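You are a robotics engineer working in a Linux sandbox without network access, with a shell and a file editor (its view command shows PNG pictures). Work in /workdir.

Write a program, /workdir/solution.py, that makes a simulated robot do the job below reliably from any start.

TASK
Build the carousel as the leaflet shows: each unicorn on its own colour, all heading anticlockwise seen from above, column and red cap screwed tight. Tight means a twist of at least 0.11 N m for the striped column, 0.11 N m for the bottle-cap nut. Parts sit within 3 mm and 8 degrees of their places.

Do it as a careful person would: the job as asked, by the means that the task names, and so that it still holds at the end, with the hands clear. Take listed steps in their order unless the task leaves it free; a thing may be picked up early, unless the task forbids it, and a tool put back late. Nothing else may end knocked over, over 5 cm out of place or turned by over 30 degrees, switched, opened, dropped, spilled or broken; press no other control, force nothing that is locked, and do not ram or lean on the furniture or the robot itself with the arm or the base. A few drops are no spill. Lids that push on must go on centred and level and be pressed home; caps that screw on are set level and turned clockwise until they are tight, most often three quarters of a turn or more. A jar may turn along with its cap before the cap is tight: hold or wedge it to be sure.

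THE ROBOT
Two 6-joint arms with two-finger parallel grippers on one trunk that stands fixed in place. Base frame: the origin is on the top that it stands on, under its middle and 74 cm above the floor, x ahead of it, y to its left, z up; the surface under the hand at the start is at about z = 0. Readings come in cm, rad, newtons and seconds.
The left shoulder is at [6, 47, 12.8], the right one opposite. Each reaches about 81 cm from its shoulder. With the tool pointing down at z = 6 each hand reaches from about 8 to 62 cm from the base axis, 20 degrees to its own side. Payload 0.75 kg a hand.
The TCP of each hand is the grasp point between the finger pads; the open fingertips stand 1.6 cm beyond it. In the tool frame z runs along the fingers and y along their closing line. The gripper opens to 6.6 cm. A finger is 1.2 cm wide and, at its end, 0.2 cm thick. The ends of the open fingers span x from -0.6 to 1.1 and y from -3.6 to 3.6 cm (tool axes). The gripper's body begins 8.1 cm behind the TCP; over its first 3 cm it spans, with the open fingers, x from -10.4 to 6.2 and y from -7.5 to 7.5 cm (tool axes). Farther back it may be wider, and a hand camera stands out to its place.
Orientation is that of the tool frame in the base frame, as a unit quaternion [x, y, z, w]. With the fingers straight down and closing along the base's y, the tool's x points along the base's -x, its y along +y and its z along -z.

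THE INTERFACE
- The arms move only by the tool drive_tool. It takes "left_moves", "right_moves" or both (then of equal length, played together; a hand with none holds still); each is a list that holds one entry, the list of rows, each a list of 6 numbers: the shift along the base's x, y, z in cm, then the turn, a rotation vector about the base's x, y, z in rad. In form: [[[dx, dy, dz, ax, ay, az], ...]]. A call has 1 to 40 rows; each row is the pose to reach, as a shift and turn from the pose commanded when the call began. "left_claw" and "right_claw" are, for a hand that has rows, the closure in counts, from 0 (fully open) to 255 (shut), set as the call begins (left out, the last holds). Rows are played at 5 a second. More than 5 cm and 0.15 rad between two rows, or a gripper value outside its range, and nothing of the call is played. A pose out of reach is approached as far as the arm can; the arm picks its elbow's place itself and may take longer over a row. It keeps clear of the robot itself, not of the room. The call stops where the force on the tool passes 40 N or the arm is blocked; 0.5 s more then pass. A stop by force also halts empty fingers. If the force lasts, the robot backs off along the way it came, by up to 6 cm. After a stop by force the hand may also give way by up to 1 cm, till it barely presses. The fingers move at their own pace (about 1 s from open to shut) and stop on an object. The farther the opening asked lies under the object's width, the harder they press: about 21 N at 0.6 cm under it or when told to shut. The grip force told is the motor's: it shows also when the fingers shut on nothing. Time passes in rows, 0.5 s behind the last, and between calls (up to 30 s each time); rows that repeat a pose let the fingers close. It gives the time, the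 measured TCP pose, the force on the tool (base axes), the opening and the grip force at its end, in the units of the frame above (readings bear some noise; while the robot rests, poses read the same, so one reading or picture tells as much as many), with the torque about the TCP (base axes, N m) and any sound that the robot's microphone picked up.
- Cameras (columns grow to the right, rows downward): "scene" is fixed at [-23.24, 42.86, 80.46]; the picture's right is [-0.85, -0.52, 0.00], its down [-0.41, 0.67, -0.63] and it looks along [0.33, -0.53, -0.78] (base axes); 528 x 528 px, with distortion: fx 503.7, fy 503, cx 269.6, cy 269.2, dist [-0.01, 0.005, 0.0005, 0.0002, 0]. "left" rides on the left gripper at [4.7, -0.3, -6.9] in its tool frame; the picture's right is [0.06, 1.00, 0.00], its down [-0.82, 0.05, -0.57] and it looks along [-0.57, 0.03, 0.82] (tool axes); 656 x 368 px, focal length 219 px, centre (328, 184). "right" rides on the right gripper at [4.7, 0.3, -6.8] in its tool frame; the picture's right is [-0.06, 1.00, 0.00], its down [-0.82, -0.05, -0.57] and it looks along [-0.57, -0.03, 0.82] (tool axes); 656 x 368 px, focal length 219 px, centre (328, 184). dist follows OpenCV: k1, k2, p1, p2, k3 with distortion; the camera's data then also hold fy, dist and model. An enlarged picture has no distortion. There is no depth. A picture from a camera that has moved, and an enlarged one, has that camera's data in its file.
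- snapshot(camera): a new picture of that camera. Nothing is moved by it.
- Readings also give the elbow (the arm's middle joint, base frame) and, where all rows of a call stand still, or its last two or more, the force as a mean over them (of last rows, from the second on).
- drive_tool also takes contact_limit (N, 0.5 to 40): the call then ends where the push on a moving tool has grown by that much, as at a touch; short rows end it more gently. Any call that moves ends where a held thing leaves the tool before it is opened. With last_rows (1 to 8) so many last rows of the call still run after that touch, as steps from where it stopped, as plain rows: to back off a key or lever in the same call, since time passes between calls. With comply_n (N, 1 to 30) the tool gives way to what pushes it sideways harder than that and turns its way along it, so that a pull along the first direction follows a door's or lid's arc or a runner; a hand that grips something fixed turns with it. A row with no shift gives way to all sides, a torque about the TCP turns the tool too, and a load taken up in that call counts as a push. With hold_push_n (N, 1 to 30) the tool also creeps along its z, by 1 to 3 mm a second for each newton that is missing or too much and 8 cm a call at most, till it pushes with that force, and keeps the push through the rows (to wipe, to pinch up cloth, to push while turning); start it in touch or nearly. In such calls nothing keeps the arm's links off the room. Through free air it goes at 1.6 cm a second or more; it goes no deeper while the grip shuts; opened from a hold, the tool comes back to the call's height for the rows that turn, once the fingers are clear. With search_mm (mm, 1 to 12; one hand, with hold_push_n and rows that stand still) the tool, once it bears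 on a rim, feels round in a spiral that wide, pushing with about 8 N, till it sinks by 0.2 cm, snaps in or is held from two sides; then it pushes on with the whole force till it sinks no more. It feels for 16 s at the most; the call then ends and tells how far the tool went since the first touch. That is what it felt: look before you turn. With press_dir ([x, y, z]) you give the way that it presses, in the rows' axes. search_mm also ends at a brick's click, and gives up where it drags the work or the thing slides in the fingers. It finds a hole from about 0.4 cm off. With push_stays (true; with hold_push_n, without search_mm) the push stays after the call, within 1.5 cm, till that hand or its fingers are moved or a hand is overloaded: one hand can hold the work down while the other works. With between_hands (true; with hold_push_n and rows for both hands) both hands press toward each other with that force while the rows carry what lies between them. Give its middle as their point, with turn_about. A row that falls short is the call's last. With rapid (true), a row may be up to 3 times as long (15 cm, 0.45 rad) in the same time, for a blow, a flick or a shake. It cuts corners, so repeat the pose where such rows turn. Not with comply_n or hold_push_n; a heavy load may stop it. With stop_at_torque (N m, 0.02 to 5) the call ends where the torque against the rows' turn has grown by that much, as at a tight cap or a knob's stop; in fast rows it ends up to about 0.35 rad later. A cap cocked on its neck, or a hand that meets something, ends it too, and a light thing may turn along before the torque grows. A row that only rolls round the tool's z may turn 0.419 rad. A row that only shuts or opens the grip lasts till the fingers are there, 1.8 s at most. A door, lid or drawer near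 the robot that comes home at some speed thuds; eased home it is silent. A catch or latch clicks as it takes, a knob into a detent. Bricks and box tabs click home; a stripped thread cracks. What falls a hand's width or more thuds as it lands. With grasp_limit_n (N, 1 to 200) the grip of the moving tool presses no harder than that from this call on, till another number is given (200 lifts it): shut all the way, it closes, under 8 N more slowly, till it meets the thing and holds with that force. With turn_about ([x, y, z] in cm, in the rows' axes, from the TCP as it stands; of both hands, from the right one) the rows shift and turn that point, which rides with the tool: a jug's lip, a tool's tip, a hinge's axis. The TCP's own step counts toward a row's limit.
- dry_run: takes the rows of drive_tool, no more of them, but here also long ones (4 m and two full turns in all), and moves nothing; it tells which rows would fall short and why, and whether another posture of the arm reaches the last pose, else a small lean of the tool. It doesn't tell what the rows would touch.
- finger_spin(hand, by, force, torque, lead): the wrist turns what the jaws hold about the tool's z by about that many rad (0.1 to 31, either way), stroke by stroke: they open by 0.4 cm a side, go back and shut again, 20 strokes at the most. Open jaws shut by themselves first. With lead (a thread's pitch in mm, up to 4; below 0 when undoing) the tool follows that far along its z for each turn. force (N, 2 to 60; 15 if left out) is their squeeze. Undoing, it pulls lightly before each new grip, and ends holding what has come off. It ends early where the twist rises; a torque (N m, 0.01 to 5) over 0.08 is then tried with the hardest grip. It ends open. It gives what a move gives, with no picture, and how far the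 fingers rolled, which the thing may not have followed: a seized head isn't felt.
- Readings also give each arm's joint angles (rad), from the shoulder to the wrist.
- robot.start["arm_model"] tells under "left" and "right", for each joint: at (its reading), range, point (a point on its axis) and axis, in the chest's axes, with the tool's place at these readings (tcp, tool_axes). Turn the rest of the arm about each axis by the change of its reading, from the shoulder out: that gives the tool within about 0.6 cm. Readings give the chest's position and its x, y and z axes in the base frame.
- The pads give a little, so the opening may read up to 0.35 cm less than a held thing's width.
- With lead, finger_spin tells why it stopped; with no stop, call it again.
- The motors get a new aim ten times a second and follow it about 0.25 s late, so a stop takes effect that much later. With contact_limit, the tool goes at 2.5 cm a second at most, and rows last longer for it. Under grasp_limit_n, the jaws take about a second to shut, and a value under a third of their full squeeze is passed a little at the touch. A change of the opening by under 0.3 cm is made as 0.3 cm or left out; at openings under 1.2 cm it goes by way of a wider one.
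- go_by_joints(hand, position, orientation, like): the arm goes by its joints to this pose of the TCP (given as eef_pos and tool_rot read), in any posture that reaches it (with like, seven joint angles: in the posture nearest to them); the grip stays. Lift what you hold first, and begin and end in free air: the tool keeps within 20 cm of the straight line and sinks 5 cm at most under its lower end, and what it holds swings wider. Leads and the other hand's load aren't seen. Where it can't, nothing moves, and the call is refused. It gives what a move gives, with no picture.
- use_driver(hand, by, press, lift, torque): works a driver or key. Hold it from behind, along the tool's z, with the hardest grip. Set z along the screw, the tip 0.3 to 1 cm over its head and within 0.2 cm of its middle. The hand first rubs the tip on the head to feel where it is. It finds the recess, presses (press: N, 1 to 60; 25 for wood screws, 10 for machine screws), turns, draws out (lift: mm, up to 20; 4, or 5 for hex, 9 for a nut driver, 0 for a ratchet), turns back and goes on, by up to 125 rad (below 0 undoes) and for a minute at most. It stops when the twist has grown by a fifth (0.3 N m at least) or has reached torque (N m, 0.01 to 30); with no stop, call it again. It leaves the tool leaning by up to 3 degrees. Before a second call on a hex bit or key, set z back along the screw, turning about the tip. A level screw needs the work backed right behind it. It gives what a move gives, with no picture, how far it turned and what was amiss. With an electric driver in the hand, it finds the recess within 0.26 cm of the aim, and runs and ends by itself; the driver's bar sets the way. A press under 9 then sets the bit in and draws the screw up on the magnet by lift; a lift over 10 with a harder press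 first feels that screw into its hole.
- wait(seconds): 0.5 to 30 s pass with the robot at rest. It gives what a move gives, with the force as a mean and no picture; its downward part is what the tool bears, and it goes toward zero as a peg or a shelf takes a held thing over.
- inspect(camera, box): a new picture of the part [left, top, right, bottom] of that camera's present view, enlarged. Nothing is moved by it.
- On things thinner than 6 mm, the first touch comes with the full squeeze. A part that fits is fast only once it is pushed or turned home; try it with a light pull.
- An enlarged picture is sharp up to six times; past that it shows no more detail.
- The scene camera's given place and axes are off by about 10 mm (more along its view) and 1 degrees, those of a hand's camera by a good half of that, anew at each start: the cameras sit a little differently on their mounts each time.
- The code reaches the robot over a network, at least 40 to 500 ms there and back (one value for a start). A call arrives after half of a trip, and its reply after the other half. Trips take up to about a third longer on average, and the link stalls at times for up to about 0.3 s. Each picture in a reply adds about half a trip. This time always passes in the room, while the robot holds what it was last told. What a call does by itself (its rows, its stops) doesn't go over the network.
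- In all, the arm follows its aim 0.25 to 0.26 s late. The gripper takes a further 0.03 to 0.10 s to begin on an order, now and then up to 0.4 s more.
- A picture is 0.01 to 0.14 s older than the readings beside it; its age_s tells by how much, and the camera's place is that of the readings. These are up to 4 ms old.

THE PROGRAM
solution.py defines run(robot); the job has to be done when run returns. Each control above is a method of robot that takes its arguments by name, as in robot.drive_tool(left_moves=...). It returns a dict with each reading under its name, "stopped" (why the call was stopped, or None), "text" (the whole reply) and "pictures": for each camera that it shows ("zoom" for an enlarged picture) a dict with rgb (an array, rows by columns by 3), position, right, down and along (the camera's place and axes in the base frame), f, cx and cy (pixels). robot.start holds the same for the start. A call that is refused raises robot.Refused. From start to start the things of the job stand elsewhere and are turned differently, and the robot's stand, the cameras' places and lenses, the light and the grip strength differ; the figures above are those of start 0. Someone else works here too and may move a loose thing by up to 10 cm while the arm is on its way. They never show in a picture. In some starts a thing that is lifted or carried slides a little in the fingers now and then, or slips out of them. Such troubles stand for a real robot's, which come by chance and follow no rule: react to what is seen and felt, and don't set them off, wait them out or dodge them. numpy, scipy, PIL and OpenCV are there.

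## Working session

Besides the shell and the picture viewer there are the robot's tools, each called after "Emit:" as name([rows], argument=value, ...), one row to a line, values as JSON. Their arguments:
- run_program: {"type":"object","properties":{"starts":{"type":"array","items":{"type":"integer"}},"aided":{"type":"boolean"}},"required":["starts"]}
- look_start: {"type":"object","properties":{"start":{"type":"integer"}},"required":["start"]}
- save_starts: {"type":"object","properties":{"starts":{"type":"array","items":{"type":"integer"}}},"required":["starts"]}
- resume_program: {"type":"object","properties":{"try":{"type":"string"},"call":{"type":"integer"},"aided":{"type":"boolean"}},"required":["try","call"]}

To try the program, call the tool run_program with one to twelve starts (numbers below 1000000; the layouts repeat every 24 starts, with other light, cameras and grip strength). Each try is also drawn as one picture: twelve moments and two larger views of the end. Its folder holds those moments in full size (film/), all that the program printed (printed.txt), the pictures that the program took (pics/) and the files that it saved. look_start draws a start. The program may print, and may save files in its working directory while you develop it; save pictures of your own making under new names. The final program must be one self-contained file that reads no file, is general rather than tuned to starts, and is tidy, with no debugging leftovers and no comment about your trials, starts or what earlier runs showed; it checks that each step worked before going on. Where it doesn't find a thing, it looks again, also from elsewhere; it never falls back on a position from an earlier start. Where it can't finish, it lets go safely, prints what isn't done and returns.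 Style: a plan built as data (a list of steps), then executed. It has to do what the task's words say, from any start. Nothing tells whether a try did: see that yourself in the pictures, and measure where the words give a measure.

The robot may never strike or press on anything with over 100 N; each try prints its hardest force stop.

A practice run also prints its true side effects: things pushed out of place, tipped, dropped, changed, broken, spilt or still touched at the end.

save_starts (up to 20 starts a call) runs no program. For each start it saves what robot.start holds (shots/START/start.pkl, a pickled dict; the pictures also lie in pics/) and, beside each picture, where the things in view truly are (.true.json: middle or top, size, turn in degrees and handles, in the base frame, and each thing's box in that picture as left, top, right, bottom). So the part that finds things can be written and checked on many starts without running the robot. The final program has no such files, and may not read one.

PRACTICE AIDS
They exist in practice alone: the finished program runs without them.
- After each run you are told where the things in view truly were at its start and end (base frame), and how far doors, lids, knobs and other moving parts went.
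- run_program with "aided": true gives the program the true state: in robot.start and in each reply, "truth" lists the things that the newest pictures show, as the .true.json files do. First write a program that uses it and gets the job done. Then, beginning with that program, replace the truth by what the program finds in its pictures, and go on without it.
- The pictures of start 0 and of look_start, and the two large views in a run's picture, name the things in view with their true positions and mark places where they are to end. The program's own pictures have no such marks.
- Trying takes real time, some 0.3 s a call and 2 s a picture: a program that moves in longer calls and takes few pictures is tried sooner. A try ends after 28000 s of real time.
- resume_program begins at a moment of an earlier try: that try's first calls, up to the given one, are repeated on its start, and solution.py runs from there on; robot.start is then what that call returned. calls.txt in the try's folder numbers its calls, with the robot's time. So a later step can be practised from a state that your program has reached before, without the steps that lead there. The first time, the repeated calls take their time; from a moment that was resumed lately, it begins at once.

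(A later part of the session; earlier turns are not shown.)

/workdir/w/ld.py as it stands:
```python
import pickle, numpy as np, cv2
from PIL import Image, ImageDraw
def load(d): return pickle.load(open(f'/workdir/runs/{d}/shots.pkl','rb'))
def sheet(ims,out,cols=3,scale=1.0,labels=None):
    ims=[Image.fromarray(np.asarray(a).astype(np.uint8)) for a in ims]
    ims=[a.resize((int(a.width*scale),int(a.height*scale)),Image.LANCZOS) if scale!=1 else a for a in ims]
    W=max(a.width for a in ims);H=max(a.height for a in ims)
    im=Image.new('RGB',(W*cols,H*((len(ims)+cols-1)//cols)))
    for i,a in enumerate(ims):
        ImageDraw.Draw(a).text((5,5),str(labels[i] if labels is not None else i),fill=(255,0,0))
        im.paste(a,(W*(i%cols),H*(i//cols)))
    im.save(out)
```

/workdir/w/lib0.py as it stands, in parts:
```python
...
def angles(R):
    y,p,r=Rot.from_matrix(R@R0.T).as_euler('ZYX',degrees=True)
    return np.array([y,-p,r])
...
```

View /workdir/w/a.png

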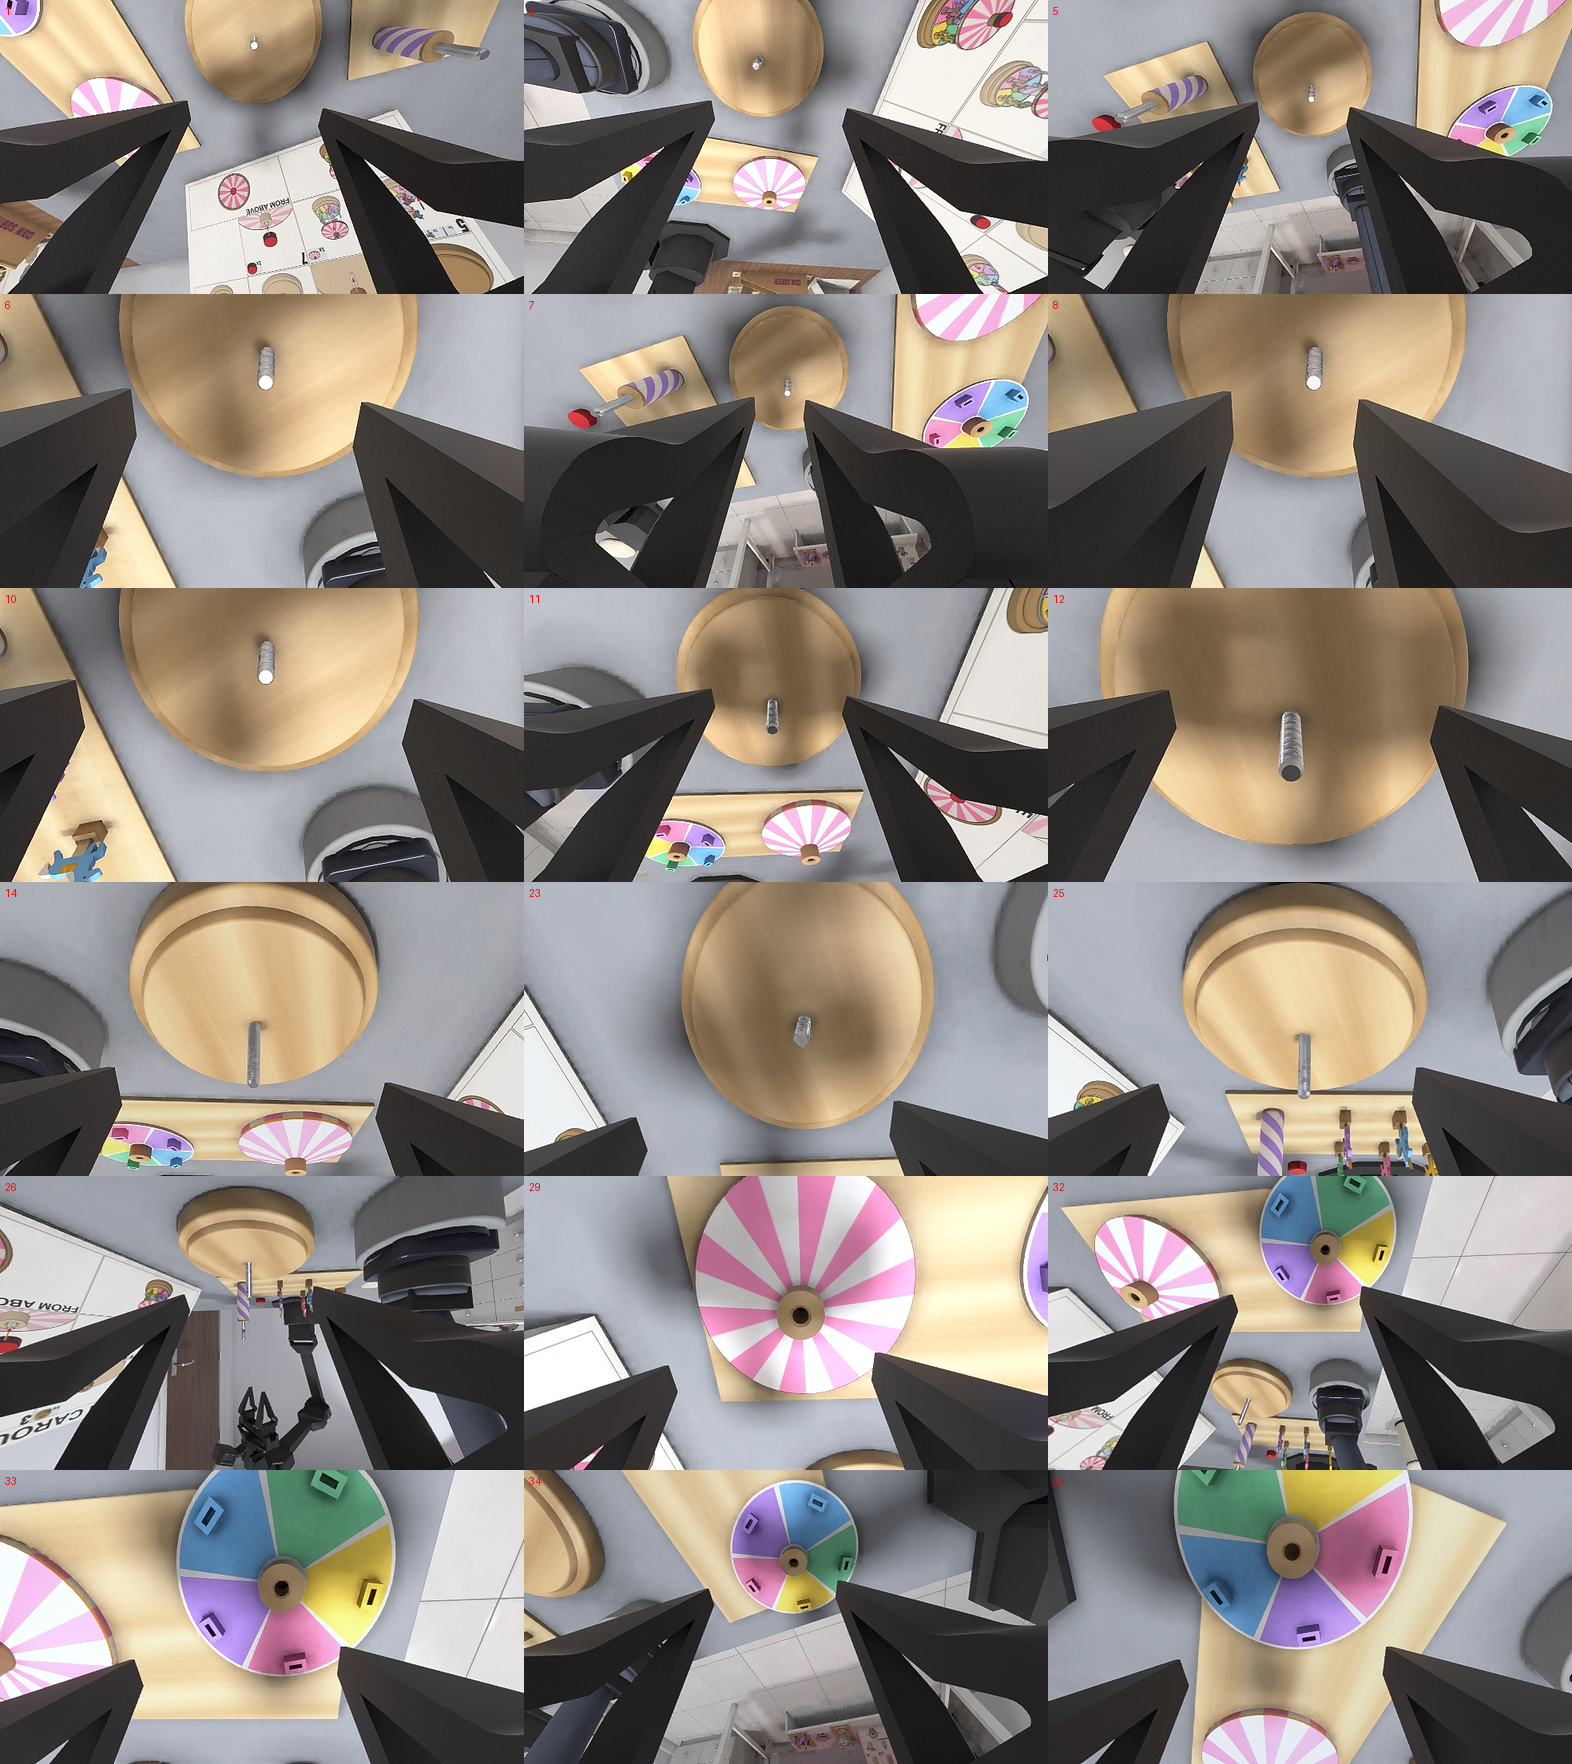

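```bash
cd /workdir/w; python3 -c "
from ld import *
S=load('007_start1')['shots']
def crop(i,x,y,w=262,h=147,k=3): return cv2.resize(S[i]['rgb'][y:y+h,x:x+w][::-1,::-1],None,fx=k,fy=k,interpolation=cv2.INTER_CUBIC)
U=load('006_start1')['shots']
def cropu(i,x,y,w=262,h=147,k=3): return cv2.resize(U[i]['rgb'][y:y+h,x:x+w][::-1,::-1],None,fx=k,fy=k,interpolation=cv2.INTER_CUBIC)
sheet([crop(27,100,0),crop(31,150,90),crop(37,170,60),crop(41,180,90),cropu(1,190,20,393,221,2),cropu(1,220,100,393,221,2)],'a.png',2)
"
```

```text
(no output)
```

View /workdir/w/a.png

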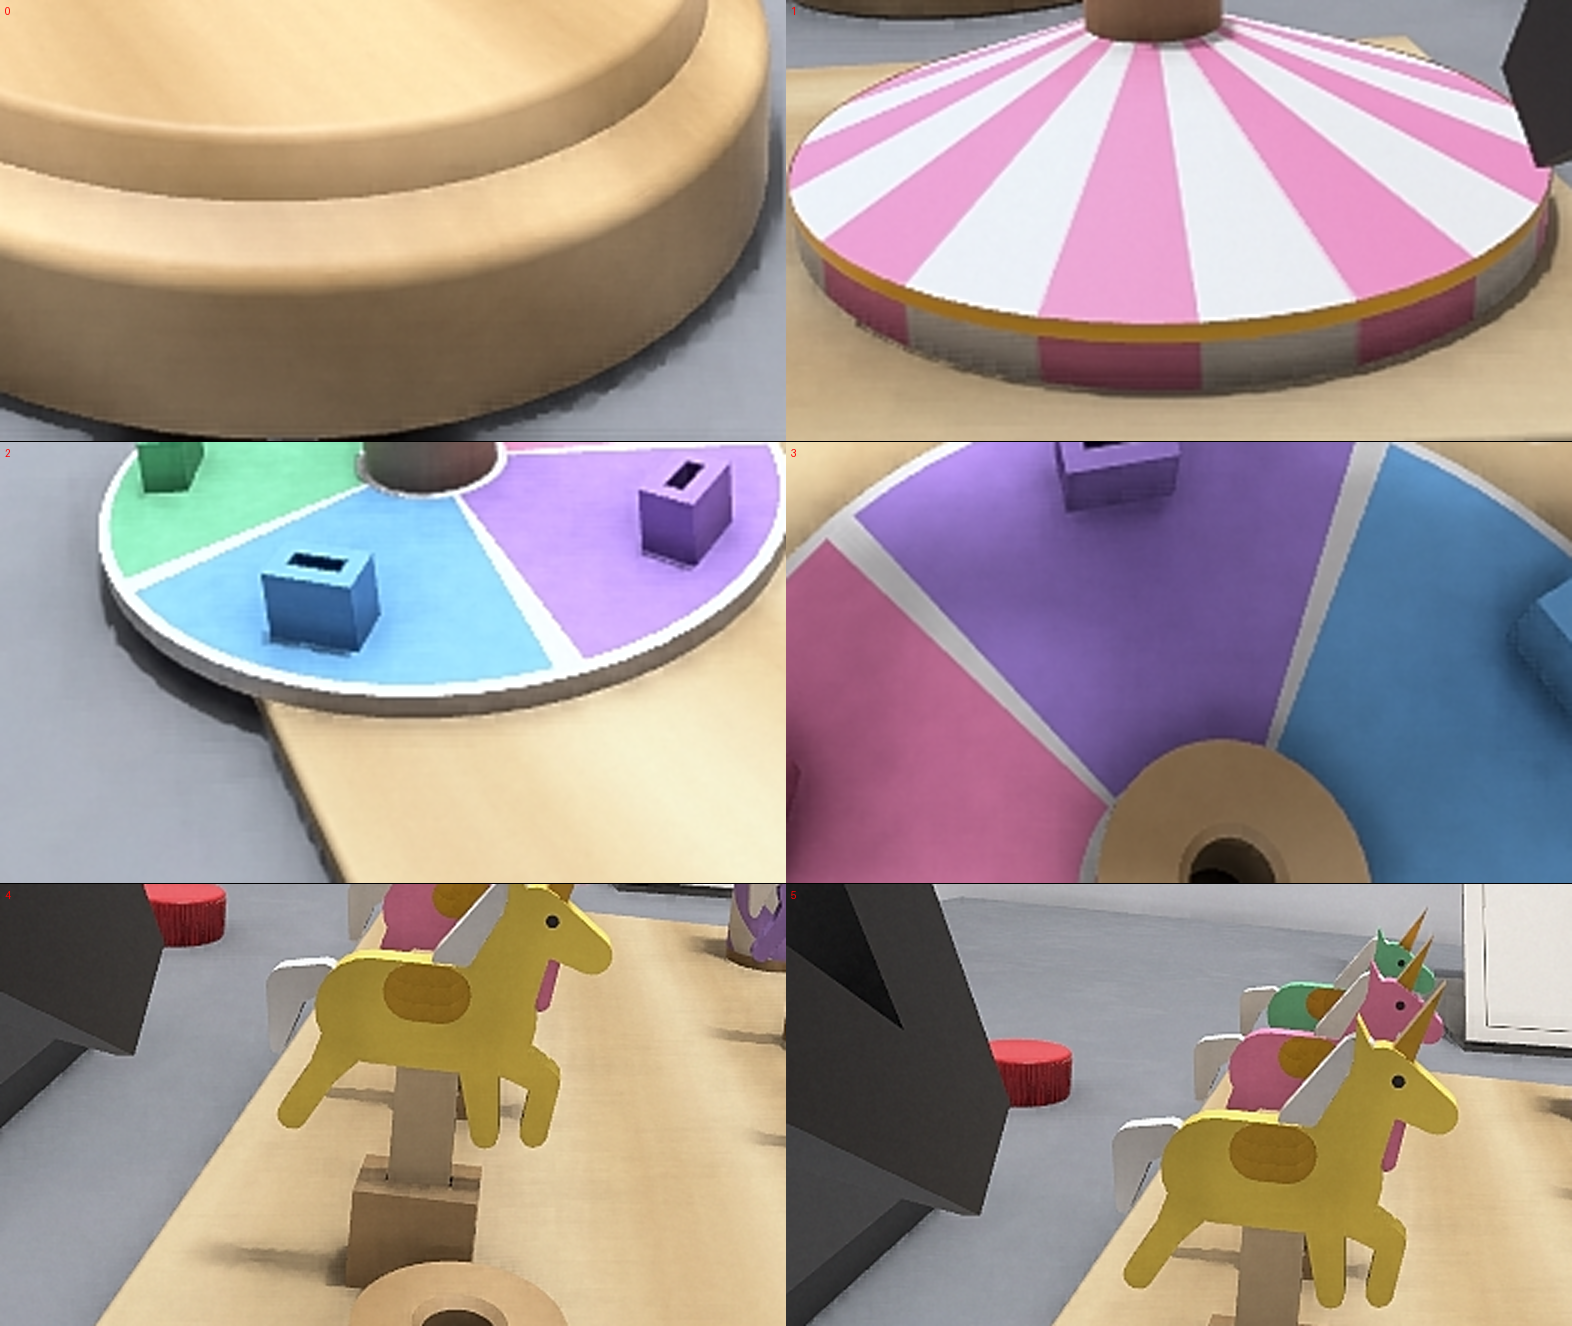

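```bash
cd /workdir/w; cat > vis.py <<'EOF'
import numpy as np, cv2
from scipy.spatial.transform import Rotation as Rot

def unit(v):
    v = np.asarray(v, float)
    return v / np.maximum(np.linalg.norm(v, axis=-1, keepdims=True), 1e-9)

def turn(w):
    return Rot.from_rotvec(w).as_matrix()

def ramp(x, a, b):
    return np.clip((x - a) / (b - a), 0, 1)

HUES = dict(wood=(32, 13), yellow=(52, 9), gold=(40, 9), green=(143, 22), blue=(203, 14), purple=(270, 22), pink=(330, 16), red=(357, 11))
SATS = dict(wood=(.2, .72), yellow=(.5, 1), gold=(.72, 1), green=(.22, 1), blue=(.3, 1), purple=(.24, 1), pink=(.2, .68), red=(.62, 1))

def likeness(rgb, names):
    """How well colours fit any of the named paints, 0 to 1. A leading '!' means none of them."""
    if names == 'any':
        return np.ones(rgb.shape[:-1], np.float32)
    hsv = cv2.cvtColor(np.ascontiguousarray(rgb, np.float32).reshape(-1, 1, 3), cv2.COLOR_RGB2HSV).reshape(rgb.shape)
    h, s, v = hsv[..., 0], hsv[..., 1], hsv[..., 2]
    best = np.zeros_like(h)
    for name in names.lstrip('!').split():
        if name == 'grey':
            m = ramp(s, .32, .18)
        elif name == 'white':
            m = ramp(s, .32, .18) * ramp(v, 50, 80)
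        elif name == 'dark':
            m = ramp(v, 110, 60)
        else:
            (mid, half), (lo, hi) = HUES[name], SATS[name]
            m = ramp(np.abs((h - mid + 180) % 360 - 180), half + 6, half) * ramp(s, lo - .07, lo + .03) * ramp(s, hi + .1, hi) * ramp(v, 12, 28)
        best = np.maximum(best, m)
    return 1 - best if names[0] == '!' else best

class View:
    def __init__(s, pic):
        s.img = pic['rgb'].astype(np.float32)
        s.f, s.c = pic['f'], np.array([pic['cx'], pic['cy']]) - 0.5
        s.p = np.array(pic['position'], float)
        s.R = Rot.from_matrix(np.array([pic['right'], pic['down'], pic['along']]).T).as_matrix()
        s.mask = None
    def project(s, P):
        d = (np.asarray(P, float) - s.p) @ s.R
        return s.c + s.f * d[..., :2] / np.maximum(d[..., 2:], 0.05)
    def ray(s, uv):
        d = (np.asarray(uv, float) - s.c) / s.f
        return unit(np.concatenate([d, np.ones_like(d[..., :1])], -1) @ s.R.T)
    def on_level(s, uv, z):
        d = s.ray(uv)
        return s.p + d * ((z - s.p[2]) / d[..., 2:])
    def sample(s, uv):
        uv = uv.astype(np.float32)
        return cv2.remap(s.img, uv[..., 0], uv[..., 1], cv2.INTER_CUBIC, borderMode=cv2.BORDER_REPLICATE).clip(0, 255)
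    def sees(s, uv, margin=3):
        h, w = s.img.shape[:2]
        ok = (uv[..., 0] > margin) & (uv[..., 0] < w - 1 - margin) & (uv[..., 1] > margin) & (uv[..., 1] < h - 1 - margin)
        if s.mask is not None:
            ok &= ~s.mask[np.clip(uv[..., 1], 0, h - 1).astype(int), np.clip(uv[..., 0], 0, w - 1).astype(int)]
        return ok

class Edge:
    """Points of an outline with their tangents, the way out of it, and the paints on both sides."""
    def __init__(s, X, T, O, inside='any', outside='any', shown=None, weight=1.0):
        s.X = X; s.T = np.broadcast_to(T, X.shape); s.O = np.broadcast_to(O, X.shape)
        s.inside, s.outside, s.weight = inside, outside, weight
        s.shown = np.ones(len(X), bool) if shown is None else np.broadcast_to(shown, len(X))

def ring(n, a0=0, a1=2 * np.pi):
    a = a0 + (a1 - a0) * (np.arange(n) + .5) / n
    return np.c_[np.cos(a), np.sin(a), 0 * a]
UP = np.array([0, 0, 1.])
def circle(r, z, n, *paints, arc=(0, 2 * np.pi), **k):
    u = ring(n, *arc)
    return Edge(u * r + z * UP, np.cross(UP, u), u, *paints, **k)
def line(a, b, n, out, *paints, **k):
    a, b = np.asarray(a, float), np.asarray(b, float)
    return Edge(a + np.outer((np.arange(n) + .5) / n, b - a), unit(b - a), np.asarray(out, float), *paints, **k)
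def flanks(r, z0, z1, eye, n, *paints, **k):
    d = np.hypot(*eye[:2]); out = []
    for sg in (-1, 1):
        a = np.arctan2(eye[1], eye[0]) + sg * np.arccos(min(r / max(d, 1e-6), 1))
        u = np.array([np.cos(a), np.sin(a), 0])
        out.append(line(u * r + z0 * UP, u * r + z1 * UP, n, u, *paints, shown=d > r * 1.3, **k))
    return out
def rounded(r, z, f, eye, n, *paints, **k):
    """Outline of a rim (r, z) rounded by f, where it is a silhouette."""
    u = ring(n); c = u * (r - f) + (z - f) * UP
    d = eye - c; dr = (d * u).sum(1); dz = d[:, 2]
    a = np.arctan2(dz, dr) - np.arccos(f / np.hypot(dr, dz))
    N = u * np.cos(a)[:, None] + np.outer(np.sin(a), UP)
    return Edge(c + f * N, np.cross(UP, u), N, *paints, shown=(a > 0) & (a < np.pi / 2), **k)
def hidden_by(X, eye, r, z0, z1, at=(0, 0)):
    """Whether an upright cylinder stands between the points and the eye."""
    d = eye - X; dz = np.where(np.abs(d[:, 2]) < 1e-6, 1e-6, d[:, 2])
    t0, t1 = np.sort([(z0 - X[:, 2]) / dz, (z1 - X[:, 2]) / dz], axis=0)
    t0, t1 = np.maximum(t0, 0), np.minimum(t1, 1)
    q = X[:, :2] - at
    t = np.clip(-(q * d[:, :2]).sum(1) / np.maximum((d[:, :2] ** 2).sum(1), 1e-9), t0, np.maximum(t0, t1))
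    return (t1 > t0) & (np.linalg.norm(q + d[:, :2] * t[:, None], axis=1) < r)
def hide(edges, eye, *cyl):
    for e in edges:
        e.shown = e.shown & ~hidden_by(e.X, eye, *cyl)
    return edges
def facing(e, eye, sign=1):
    e.shown = e.shown & (sign * ((eye - e.X) * e.O).sum(1) > 0)
    return e

def find_edges(view, edges, R, t, reach):
    """Seeks each point's edge across the outline. Gives the object points, image points, normals, weights, and the count sought."""
    out = []; sought = 0
    step = max(0.5, reach / 16); s = np.arange(-reach - 4, reach + 4.01, step); k = max(1, int(round(2.0 / step))); g = max(1, int(round(1.0 / step)))
    for j, e in enumerate(edges):
        P = e.X @ R.T + t
        uv = view.project(P)
        ok = e.shown & view.sees(uv) & ((P - view.p) @ view.R[:, 2] > 1)
        if not ok.any():
            continue
        idx = np.flatnonzero(ok); P, uv = P[ok], uv[ok]
        tan = unit(view.project(P + .01 * e.T[ok] @ R.T) - uv)
        n = np.c_[tan[:, 1], -tan[:, 0]]
        n *= np.where(((view.project(P + .01 * e.O[ok] @ R.T) - uv) * n).sum(1) < 0, -1, 1)[:, None]
        pts = uv[:, None] + s[None, :, None] * n[:, None]
        prof = sum(view.sample(pts + a * tan[:, None]) for a in (-1, 0, 1)) / 3
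        d = np.zeros_like(prof); d[:, g:-g] = prof[:, 2 * g:] - prof[:, :-2 * g]
        luma = d.mean(2, keepdims=True)
        grad = np.sqrt(luma[..., 0] ** 2 + 2 * ((d - luma) ** 2).sum(2))
        score = ramp(grad / (prof.mean(2) + 30), .03, .25) ** .5
        score *= np.roll(likeness(prof, e.inside), k, 1) * np.roll(likeness(prof, e.outside), -k, 1)
        score *= (grad >= np.roll(grad, 1, 1)) & (grad >= np.roll(grad, -1, 1)) & (np.abs(s) <= reach) & view.sees(pts, 2)
        i = np.argmax(score * np.exp(-.7 * (s / reach) ** 2), 1).clip(1, len(s) - 2); r = np.arange(len(i))
        a, b, c = grad[r, i - 1], grad[r, i], grad[r, i + 1]
        off = s[i] + step * np.clip(.5 * (a - c) / np.minimum(a - 2 * b + c, -1e-3), -.5, .5)
        w = score[r, i]; good = w > .2; sought += len(w)
        out.append((e.X[ok][good], (uv + off[:, None] * n)[good], n[good], w[good] * e.weight, np.full(good.sum(), j), idx[good]))
    if not out:
        return None, 0
    return [np.concatenate(x) for x in zip(*out)], sought

def fit(views, shape, R, t, slack=(1.0, 0.1), reaches=(12, 6, 3, 2)):
    """Pose of a shape that puts its outlines on the pictures' edges; slack: spread of the guess (cm, rad)."""
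    R0, t0 = R.copy(), np.array(t, float); t = t0.copy()
    prior = np.diag(1 / np.r_[np.broadcast_to(slack[0], 3), np.broadcast_to(slack[1], 3)] ** 2)
    for reach in reaches:
        found = [(v,) + find_edges(v, shape((v.p - t) @ R), R, t, reach) for v in views]
        sought = sum(f[2] for f in found); found = [f for f in found if f[1] is not None]
        for it in range(4):
            H = prior.copy(); b = -prior @ np.r_[t - t0, Rot.from_matrix(R @ R0.T).as_rotvec()]; res = [np.zeros(0)]
            for v, (X, uv, n, w, _, _), _ in found:
                arm = X @ R.T; c = (arm + t - v.p) @ v.R
                r = ((uv - v.project(arm + t)) * n).sum(1)
                G = (np.c_[n, -(n * c[:, :2]).sum(1) / c[:, 2]] * (v.f / c[:, 2:])) @ v.R.T
                J = np.c_[G, np.cross(arm, G)]
                scale = max(.4, reach / (2 + it))
                ww = w / (1 + (r / scale) ** 2) ** 2 / (2 * scale) ** 2
                H += J.T @ (J * ww[:, None]); b += J.T @ (ww * r); res.append(r)
            x = np.linalg.solve(H, b); t = t + x[:3]; R = turn(x[3:]) @ R
    res = np.concatenate(res); inl = np.abs(res) < 1.0
    return dict(R=R, t=t, share=inl.sum() / max(sought, 1), count=int(inl.sum()), rms=np.sqrt(np.mean(res[inl] ** 2)) if inl.any() else 9, cov=np.linalg.inv(H), found=found)
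EOF
cat > shapes.py <<'EOF'
from vis import *
COLOURS=['pink','yellow','green','blue','purple']
BASE=dict(r1=8.0,h1=1.9,f1=.25,r2=7.3,h2=2.6,f2=.15,rs=.4,top=7.6,rt=.33)
def base_shape(eye,P=BASE):
    a=rounded(P['r1'],P['h1'],P['f1'],eye,90,'wood','!wood')
    hide([a],eye,P['r2']+.1,P['h1'],P['h2'])
    b=rounded(P['r2'],P['h2'],P['f2'],eye,90,'wood','any',weight=.5)
    c=facing(circle(P['r2'],P['h1'],70,'wood','wood',weight=.5),eye)
    top=circle(P['rt'],P['top'],16,'!wood','any'); top.shown=((eye-top.X)*top.O).sum(1)<-.5*np.hypot(*eye[:2])
    foot=facing(circle(P['rs'],P['h2'],12,'!wood','wood',weight=.5),eye)
    return hide([a,b,c],eye,.6,2,8)+flanks(P['rs'],P['h2']+.3,P['top']-.2,eye,20,'!wood','wood')+[top,foot]
DECK=dict(r=6.9,t=.5,ro=6.75,gap=.026,rh=1.4,zh=2.0,rb=5.4,zb=1.7,bl=.8,bw=.5,sl=.5,sw=.21,rhole=.45,zhole=1.9)
def deck_shape(eye,P=DECK):
    E=[facing(circle(P['r'],P['t'],70,'white','!white',weight=.3),eye,-1)]
    for k,c in enumerate(COLOURS):
        a=k*2*np.pi/5; h=np.pi/5-P['gap']
        E.append(circle(P['ro'],P['t'],20,c,'!'+c,arc=(a-h*.93,a+h*.93)))
        for sg in (-1,1):
            u=np.array([np.cos(a+sg*h),np.sin(a+sg*h),0])
            E.append(line(u*2.4+P['t']*UP,u*6.5+P['t']*UP,12,sg*np.cross(UP,u),c,'!'+c))
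    for k in range(5):
        a=k*2*np.pi/5
        hide(E,eye,1.0,0,P['zb']+.1,P['rb']*np.array([np.cos(a),np.sin(a)]))
    for k,c in enumerate(COLOURS):
        a=k*2*np.pi/5; u=np.array([np.cos(a),np.sin(a),0]); v=np.cross(UP,u); m=u*P['rb']+P['zb']*UP
        for sg in (-1,1):
            E.append(line(m+sg*u*P['sw']-v*P['sl']*.8,m+sg*u*P['sw']+v*P['sl']*.8,6,-sg*u,c,'any',weight=.5))
            E.append(line(m+sg*v*P['sl']-u*P['sw']*.6,m+sg*v*P['sl']+u*P['sw']*.6,3,-sg*v,c,'any',weight=.5))
            E.append(line(m+sg*u*P['bw']-v*P['bl']*.8,m+sg*u*P['bw']+v*P['bl']*.8,6,sg*u,c,'any',weight=.5))
            E.append(line(m+sg*v*P['bl']-u*P['bw']*.6,m+sg*v*P['bl']+u*P['bw']*.6,3,sg*v,c,'any',weight=.5))
    hide(E,eye,P['rh']+.1,0,P['zh'])
    E.append(circle(P['rh'],P['zh'],40,'wood','any'))
    E.append(circle(P['rhole'],P['zhole'],16,'any','wood',weight=.3))
    return E
CANOPY=dict(r=7.2,zr=1.0,rh=1.4,zh=4.8,zf=3.4,rhole=.45,zhole=4.7,zs=.85)
def canopy_shape(eye,P=CANOPY):
    E=[circle(P['r'],P['zr'],120,'pink white','!pink')]
    E+=[facing(circle(P['rh'],P['zf'],30,'wood','pink white',weight=.5),eye)]
    hide(E[:1],eye,P['rh']+.1,3,P['zh'])
    E.append(circle(P['rh'],P['zh'],40,'wood','any'))
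    E+=flanks(P['rh'],P['zf']+.2,P['zh']-.1,eye,6,'wood','!wood')
    E.append(circle(P['rhole'],P['zhole'],16,'any','wood',weight=.3))
    return E
def draw(view,shape,res,k=1):
    im=cv2.resize(view.img.astype(np.uint8),None,fx=k,fy=k,interpolation=cv2.INTER_CUBIC)
    R,t=res['R'],res['t']
    for e in shape((view.p-t)@R):
        for u in view.project(e.X[e.shown]@R.T+t):
            if np.abs(u).max()<5000: cv2.circle(im,tuple(np.round(((u+.5)*k-.5)*16).astype(int)),12,(255,0,0),-1,cv2.LINE_AA,4)
    for v,f,_ in res.get('found',[]):
        if v is view:
            for u in f[1]: cv2.circle(im,tuple(np.round(((u+.5)*k-.5)*16).astype(int)),10,(0,255,0),-1,cv2.LINE_AA,4)
    return im
EOF
cat > cal.py <<'EOF'
from ld import *; from shapes import *
from scipy.optimize import least_squares
def bundle(items,shape,P,free,rounds=(4,3,2,2)):
    """items: list of [views,R,t]"""
    P=dict(P)
    for reach in rounds:
        sh=lambda eye:shape(eye,P)
        M=[]
        for it in items:
            r=fit(it[0],sh,it[1],it[2],(2,.2),(reach,)); it[1],it[2]=r['R'],r['t']; M.append(r['found'])
        def resid(i,Pn,x):
            R=turn(x[3:])@items[i][1]; t=items[i][2]+x[:3]; out=[]
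            for v,(X,uv,n,w,j,idx),_ in M[i]:
                E=shape((v.p-t)@R,Pn); off=np.r_[0,np.cumsum([len(e.X) for e in E])]; Xn=np.concatenate([e.X for e in E])[off[j]+idx]
                out.append(((uv-v.project(Xn@R.T+t))*n).sum(1)*np.sqrt(w))
            return np.concatenate(out)
        for itn in range(3):
            nf=len(free); H=np.eye(nf+6*len(items))*1e-3; b=np.zeros(len(H)); allr=[]
            for i in range(len(items)):
                r0=resid(i,P,np.zeros(6)); J=np.zeros((len(r0),nf+6))
                for a,k in enumerate(free): J[:,a]=(resid(i,{**P,k:P[k]+1e-4},np.zeros(6))-r0)/1e-4
                for a in range(6): J[:,nf+a]=(resid(i,P,np.eye(6)[a]*1e-5)-r0)/1e-5
                w=1/(1+(r0/(reach/3))**2)**2; ix=np.r_[np.arange(nf),nf+6*i+np.arange(6)]
                H[np.ix_(ix,ix)]+=J.T@(J*w[:,None]); b[ix]-=J.T@(w*r0); allr.append(r0)
            H[np.arange(nf),np.arange(nf)]+=1; H[np.arange(nf,len(H)),np.arange(nf,len(H))]+=1
            x=np.linalg.solve(H,b)
            for a,k in enumerate(free): P[k]+=x[a]
            for i,it in enumerate(items):
                y=x[nf+6*i:nf+6*i+6]; it[2]=it[2]+y[:3]; it[1]=turn(y[3:])@it[1]
        allr=np.concatenate(allr)
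        print(reach,'med',np.median(np.abs(allr)).round(3),{k:round(float(P[k]),3) for k in free})
    print('sd',dict(zip(free,(np.sqrt(np.diag(np.linalg.inv(H)))[:nf]*.4).round(3).tolist())))
    return P
def truth(D,name):
    return [x for x in D['start']['truth'] if name in x['name']][0]
def rough(views,shape,R,t,step=1.2,n=2,slack=(2,.08)):
    best=None
    for dx in range(-n,n+1):
        for dy in range(-n,n+1):
            r=fit(views[:1],shape,R,t+[dx*step,dy*step,0],slack,(12,8,4,2))
            if best is None or r['count']>best['count']: best=r
    return fit(views,shape,best['R'],best['t'],(2,.2),(6,4,3,2))
EOF
cat > c1.py <<'EOF'
from cal import *
items=[];lab=[]
for d in ('007_start1','007_start4'):
    D=load(d);S=D['shots'];t=np.array(truth(D,'carousel base')['centre'])*[1,1,0]
    for i in list(range(0,5))+list(range(11,21,2))+[21,22,24,26]:
        vs=[View(S[i])]+([View(S[i+1])] if S[i+1]['f']>230 and i>10 else [])
        r=rough(vs,base_shape,np.eye(3),t,n=1,step=1.5)
        items.append([vs,r['R'],r['t']]);lab.append((d,i,t,S[i]))
P=bundle(items,base_shape,BASE,['h1','f1','r2','f2','rs','top','rt'])
ims=[]
from lib0 import angles
for it,(d,i,t,s) in zip(items,lab):
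    r=fit(it[0],lambda e:base_shape(e,P),it[1],it[2],(2,.2),(2,))
    print(d,i,s['cam'],np.round(s['pose'][0],0),np.round(angles(s['pose'][1])),'dt',np.round(r['t']-t,2),'tilt',np.round(np.degrees(r['R'][:2,2]),2),'sh %.2f rms %.2f'%(r['share'],r['rms']),np.degrees(np.sqrt(np.diag(r['cov']))[3:5]).round(2))
    ims.append(draw(it[0][-1],lambda e:base_shape(e,P),r))
sheet([ims[i] for i in (1,5,6,10,11,13)],'a.png',2)
EOF
time python3 c1.py
```

```text
4 med 0.401 {'h1': 1.772, 'f1': 0.446, 'r2': 7.165, 'f2': 0.452, 'rs': 0.389, 'top': 7.239, 'rt': 0.296}
3 med 0.358 {'h1': 1.831, 'f1': 0.548, 'r2': 7.162, 'f2': 0.562, 'rs': 0.384, 'top': 7.135, 'rt': 0.305}
2 med 0.173 {'h1': 1.852, 'f1': 0.563, 'r2': 7.189, 'f2': 0.552, 'rs': 0.384, 'top': 7.12, 'rt': 0.301}
2 med 0.182 {'h1': 1.855, 'f1': 0.555, 'r2': 7.193, 'f2': 0.528, 'rs': 0.384, 'top': 7.124, 'rt': 0.29}
sd {'h1': 0.012, 'f1': 0.021, 'r2': 0.004, 'f2': 0.015, 'rs': 0.001, 'top': 0.016, 'rt': 0.009}
007_start1 0 left [19.  3. 20.] [40.  0.  0.] dt [-1.17 -0.64  0.77] tilt [2.63 0.93] sh 0.76 rms 0.40 [0.5  0.29]
007_start1 1 left [19.  3. 20.] [-20.  -1.  -0.] dt [-1.7  -0.1   2.09] tilt [1.79 0.94] sh 0.41 rms 0.40 [0.67 0.57]
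007_start1 2 left [19.  3. 20.] [-80.  -0.  -1.] dt [-1.62  0.46  0.89] tilt [3.04 1.02] sh 0.87 rms 0.40 [0.66 0.28]
007_start1 3 left [19.  3. 20.] [-140.    1.   -1.] dt [-0.7   0.77  1.98] tilt [4.04 1.54] sh 0.47 rms 0.40 [0.91 0.52]
007_start1 4 left [19.  3. 20.] [160.   1.   0.] dt [0.25 0.07 2.58] tilt [2.93 0.69] sh 0.61 rms 0.12 [0.61 0.32]
007_start1 11 left [17.  6. 10.] [-90.  -3.   0.] dt [-0.99  0.97  1.16] tilt [3.25 1.16] sh 0.54 rms 0.47 [0.66 0.28]
007_start1 13 left [17. 15. 17.] [-90.  35.  -0.] dt [-0.64  0.56  0.82] tilt [1.89 1.49] sh 0.78 rms 0.36 [0.4  0.35]
007_start1 15 left [12. 14. 17.] [-41.  36.   1.] dt [-1.24  1.22 -0.64] tilt [ 2.19 -0.72] sh 0.88 rms 0.28 [0.47 0.19]
007_start1 17 left [24. 11. 17.] [-138.   36.   -2.] dt [0.13 0.   1.68] tilt [1.88 2.69] sh 0.74 rms 0.42 [0.44 0.55]
007_start1 19 left [17.  7. 24.] [-81. -21.   0.] dt [-1.9   0.8   3.28] tilt [3.78 1.  ] sh 0.50 rms 0.21 [0.77 0.28]
007_start1 21 left [20. 30. 28.] [-41.  -1.  -0.] dt [-3.04 -1.11  1.27] tilt [ 1.78 10.05] sh 0.26 rms 0.41 [1.74 2.48]
007_start1 22 right [17.  3. 20.] [90. -0.  1.] dt [-1.36 -0.75  2.39] tilt [ 4.51 -0.46] sh 0.54 rms 0.28 [0.9  0.18]
007_start1 24 right [16. -8. 16.] [90. 34.  0.] dt [ 0.19 -0.17  1.25] tilt [ 2.49 -1.71] sh 0.90 rms 0.29 [0.42 0.27]
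007_start1 26 right [ 15. -10.  12.] [83. 52. -1.] dt [ 2.08 -1.01  0.84] tilt [ 1.14 -0.83] sh 0.84 rms 0.32 [0.25 0.17]
007_start4 0 left [22. -2. 20.] [39.  0. -0.] dt [-0.16 -0.55  0.27] tilt [-3.39  0.44] sh 0.80 rms 0.46 [0.78 0.37]
007_start4 1 left [22. -2. 20.] [-19.  -1.   0.] dt [ 0.42 -0.39  0.39] tilt [-2.9   1.12] sh 0.81 rms 0.43 [0.65 0.39]
007_start4 2 left [22. -2. 20.] [-80.  -0.  -1.] dt [ 0.97 -0.2   2.32] tilt [-1.56  1.03] sh 0.49 rms 0.34 [0.57 0.43]
007_start4 3 left [22. -2. 20.] [-140.    1.   -1.] dt [ 1.03 -1.32  0.75] tilt [-1.62  0.71] sh 0.81 rms 0.23 [0.4  0.28]
007_start4 4 left [22. -2. 20.] [160.   1.  -0.] dt [ 0.53 -1.77  0.96] tilt [-2.21  0.92] sh 0.53 rms 0.45 [0.56 0.42]
007_start4 11 left [20.  0. 10.] [-90.  -3.   0.] dt [ 0.84 -0.43  1.01] tilt [-1.53  1.23] sh 0.48 rms 0.46 [0.34 0.3 ]
007_start4 13 left [20. 10. 17.] [-90.  35.  -0.] dt [1.07 0.08 0.77] tilt [-0.61  0.76] sh 0.94 rms 0.24 [0.18 0.15]
007_start4 15 left [15.  8. 18.] [-40.  36.   1.] dt [-0.64 -0.48  1.29] tilt [-0.36  2.49] sh 0.83 rms 0.25 [0.18 0.41]
007_start4 17 left [28.  6. 17.] [-139.   36.   -1.] dt [ 1.42 -0.48  0.  ] tilt [-0.79 -0.94] sh 0.81 rms 0.25 [0.23 0.22]
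007_start4 19 left [28.  6. 17.] [-139.   36.   -1.] dt [ 1.42 -0.49  0.  ] tilt [-0.87 -0.95] sh 0.82 rms 0.26 [0.23 0.25]
007_start4 21 left [20. 30. 28.] [-41.  -1.   1.] dt [-1.57 -0.15  0.06] tilt [ 0.47 -2.57] sh 0.04 rms 0.10 [10.65  9.45]
007_start4 22 right [20. -2. 20.] [89. -0.  1.] dt [ 0.36 -1.83  1.26] tilt [-1.59  2.57] sh 0.44 rms 0.40 [0.42 0.56]
007_start4 24 right [ 20. -14.  16.] [91. 34.  0.] dt [-0.13 -1.93 -0.13] tilt [-0.77  1.8 ] sh 0.79 rms 0.26 [0.25 0.38]
007_start4 26 right [ 18. -16.  11.] [81. 56. -2.] dt [-1.07 -2.76  0.07] tilt [0.17 2.6 ] sh 0.38 rms 0.45 [0.24 0.56]
real	0m12.872s
user	0m12.667s
sys	0m0.360s
```

View /workdir/w/a.png

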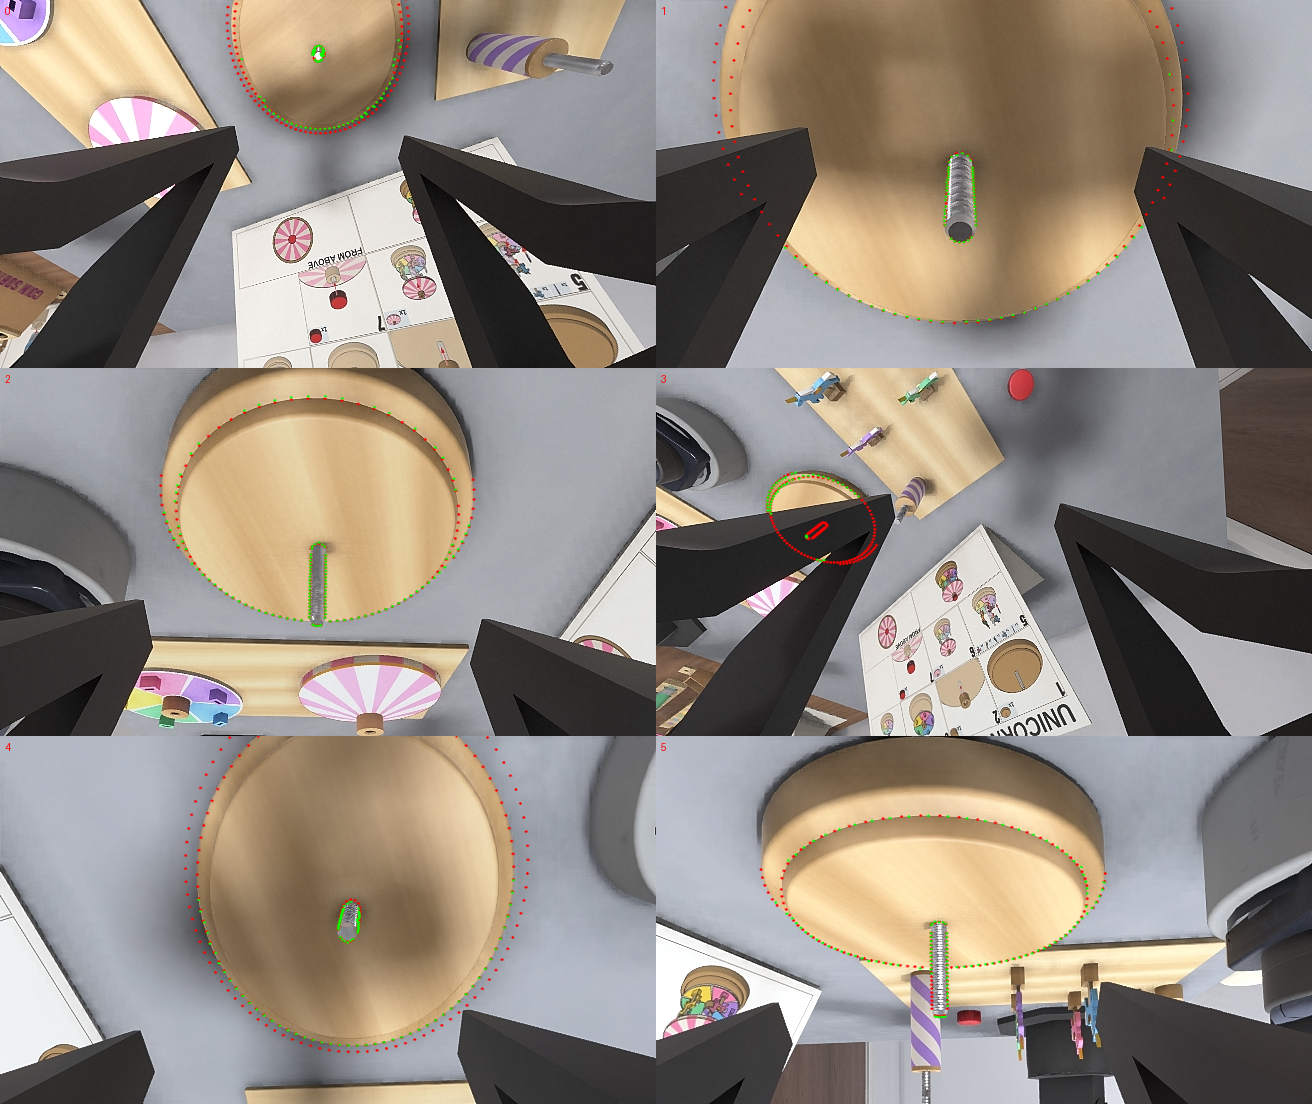

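```bash
cd /workdir/w; python3 - <<'EOF'
s=open('shapes.py').read()
a=s.index('BASE=');b=s.index('DECK=')
s=s[:a]+'''BASE=dict(r1=8.0,h1=2.3,f1=.4,r2=7.2,h2=3.05,f2=.3,rs=.39,top=7.6,rt=.31)
def base_shape(eye,P=BASE):
    a=rounded(P['r1'],P['h1'],P['f1'],eye,90,'wood','!wood')
    hide([a],eye,P['r2'],P['h1'],P['h2']-.1)
    b=rounded(P['r2'],P['h2'],P['f2'],eye,90,'wood','!wood')
    b2=rounded(P['r2'],P['h2'],P['f2'],eye,90,'wood','wood',weight=.3)
    beyond=b.X+(b.X-eye)*((b.X[:,2]-P['h1']+.1)/(eye[2]-b.X[:,2]))[:,None]
    beyond=np.hypot(beyond[:,0],beyond[:,1])
    b.shown=b.shown&(beyond>P['r1']); b2.shown=b2.shown&(beyond<P['r1']-.3)
    c=facing(circle(P['r2'],P['h1'],70,'wood','wood',weight=.3),eye)
    top=circle(P['rt'],P['top'],16,'!wood','any'); top.shown=((eye-top.X)*top.O).sum(1)<-.5*np.hypot(*eye[:2])
    foot=facing(circle(P['rs'],P['h2'],12,'!wood','wood',weight=.5),eye)
    return hide([a,b,b2,c],eye,.6,2,8)+flanks(P['rs'],P['h2']+.3,P['top']-.2,eye,20,'!wood','wood')+[top,foot]
'''+s[b:]
open('shapes.py','w').write(s)
EOF
sed -i "s/\['h1','f1','r2','f2','rs','top','rt'\]/['h1','f1','r2','f2','rs','h2','rt']/; s/+\[21,22,24,26\]/+[22,24,26]/; s/(1,5,6,10,11,13)/(1,5,6,10,11,12)/" c1.py; time python3 c1.py
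```

```text
4 med 0.321 {'h1': 2.273, 'f1': 0.54, 'r2': 7.147, 'f2': 0.601, 'rs': 0.388, 'h2': 3.093, 'rt': 0.319}
3 med 0.262 {'h1': 2.342, 'f1': 0.621, 'r2': 7.162, 'f2': 0.678, 'rs': 0.385, 'h2': 3.102, 'rt': 0.316}
2 med 0.168 {'h1': 2.308, 'f1': 0.581, 'r2': 7.18, 'f2': 0.675, 'rs': 0.387, 'h2': 3.085, 'rt': 0.309}
2 med 0.183 {'h1': 2.335, 'f1': 0.604, 'r2': 7.179, 'f2': 0.662, 'rs': 0.386, 'h2': 3.098, 'rt': 0.313}
sd {'h1': 0.019, 'f1': 0.022, 'r2': 0.004, 'f2': 0.017, 'rs': 0.001, 'h2': 0.014, 'rt': 0.008}
007_start1 0 left [19.  3. 20.] [40.  0.  0.] dt [-1.2  -0.66  0.36] tilt [2.65 0.69] sh 0.84 rms 0.35 [0.58 0.25]
007_start1 1 left [19.  3. 20.] [-20.  -1.  -0.] dt [-1.76 -0.21  0.42] tilt [2.58 1.19] sh 0.80 rms 0.36 [0.59 0.33]
007_start1 2 left [19.  3. 20.] [-80.  -0.  -1.] dt [-1.64  0.46  0.45] tilt [3.11 1.22] sh 0.89 rms 0.36 [0.67 0.32]
007_start1 3 left [19.  3. 20.] [-140.    1.   -1.] dt [-0.74  0.79  0.85] tilt [2.76 0.73] sh 0.58 rms 0.37 [0.63 0.41]
007_start1 4 left [19.  3. 20.] [160.   1.   0.] dt [-1.01  0.34 -1.72] tilt [1.36 0.98] sh 0.24 rms 0.28 [0.85 1.31]
007_start1 11 left [17.  6. 10.] [-90.  -3.   0.] dt [-1.04  0.81  0.37] tilt [3.32 1.01] sh 0.62 rms 0.36 [0.67 0.21]
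007_start1 13 left [17. 15. 17.] [-90.  35.  -0.] dt [-0.66  0.56  0.31] tilt [1.91 1.34] sh 0.81 rms 0.29 [0.6  0.29]
007_start1 15 left [12. 14. 17.] [-41.  36.   1.] dt [-1.27  1.25 -1.12] tilt [ 2.28 -0.91] sh 0.86 rms 0.29 [0.56 0.25]
007_start1 17 left [24. 11. 17.] [-138.   36.   -2.] dt [ 0.05 -0.07  1.1 ] tilt [1.67 2.46] sh 0.72 rms 0.39 [0.51 0.5 ]
007_start1 19 left [17.  7. 24.] [-81. -21.   0.] dt [-1.96  0.48  1.98] tilt [3.63 2.16] sh 0.27 rms 0.36 [0.99 0.53]
007_start1 22 right [17.  3. 20.] [90. -0.  1.] dt [-1.37 -0.45  1.63] tilt [ 4.22 -2.37] sh 0.26 rms 0.35 [0.99 0.54]
007_start1 24 right [16. -8. 16.] [90. 34.  0.] dt [ 0.17 -0.12  0.76] tilt [ 2.47 -2.04] sh 0.87 rms 0.28 [0.49 0.36]
007_start1 26 right [ 15. -10.  12.] [83. 52. -1.] dt [ 2.07 -1.04  0.4 ] tilt [ 1.05 -1.08] sh 0.71 rms 0.33 [0.28 0.18]
007_start4 0 left [22. -2. 20.] [39.  0. -0.] dt [-0.25 -0.69  0.26] tilt [-2.32  0.75] sh 0.85 rms 0.45 [0.56 0.27]
007_start4 1 left [22. -2. 20.] [-19.  -1.   0.] dt [ 0.32 -0.34  0.28] tilt [-2.    0.73] sh 0.87 rms 0.43 [0.55 0.34]
007_start4 2 left [22. -2. 20.] [-80.  -0.  -1.] dt [ 0.99 -0.33  0.93] tilt [-1.66  0.17] sh 0.46 rms 0.30 [0.56 0.45]
007_start4 3 left [22. -2. 20.] [-140.    1.   -1.] dt [ 1.04 -1.32  0.3 ] tilt [-1.47  0.83] sh 0.90 rms 0.27 [0.37 0.28]
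007_start4 4 left [22. -2. 20.] [160.   1.  -0.] dt [ 0.47 -1.75  0.34] tilt [-1.74  0.6 ] sh 0.78 rms 0.30 [0.42 0.32]
007_start4 11 left [20.  0. 10.] [-90.  -3.   0.] dt [ 0.86 -0.5   0.42] tilt [-1.5   1.12] sh 0.65 rms 0.34 [0.32 0.23]
007_start4 13 left [20. 10. 17.] [-90.  35.  -0.] dt [1.07 0.07 0.31] tilt [-0.64  1.04] sh 0.88 rms 0.25 [0.19 0.21]
007_start4 15 left [15.  8. 18.] [-40.  36.   1.] dt [-0.64 -0.49  0.8 ] tilt [-0.3   2.36] sh 0.86 rms 0.26 [0.29 0.47]
007_start4 17 left [28.  6. 17.] [-139.   36.   -1.] dt [ 1.4  -0.5  -0.49] tilt [-0.49 -0.64] sh 0.87 rms 0.30 [0.2  0.21]
007_start4 19 left [28.  6. 17.] [-139.   36.   -1.] dt [ 1.41 -0.5  -0.47] tilt [-0.52 -0.64] sh 0.87 rms 0.27 [0.18 0.2 ]
007_start4 22 right [20. -2. 20.] [89. -0.  1.] dt [ 0.39 -1.72  0.52] tilt [-1.68  1.76] sh 0.63 rms 0.36 [0.36 0.41]
007_start4 24 right [ 20. -14.  16.] [91. 34.  0.] dt [-0.12 -1.99 -0.55] tilt [-0.78  1.32] sh 0.83 rms 0.29 [0.21 0.23]
007_start4 26 right [ 18. -16.  11.] [81. 56. -2.] dt [-0.72 -0.59 -1.04] tilt [-0.02  2.93] sh 0.56 rms 0.38 [0.15 0.6 ]
real	0m13.615s
user	0m13.601s
sys	0m0.290s
```

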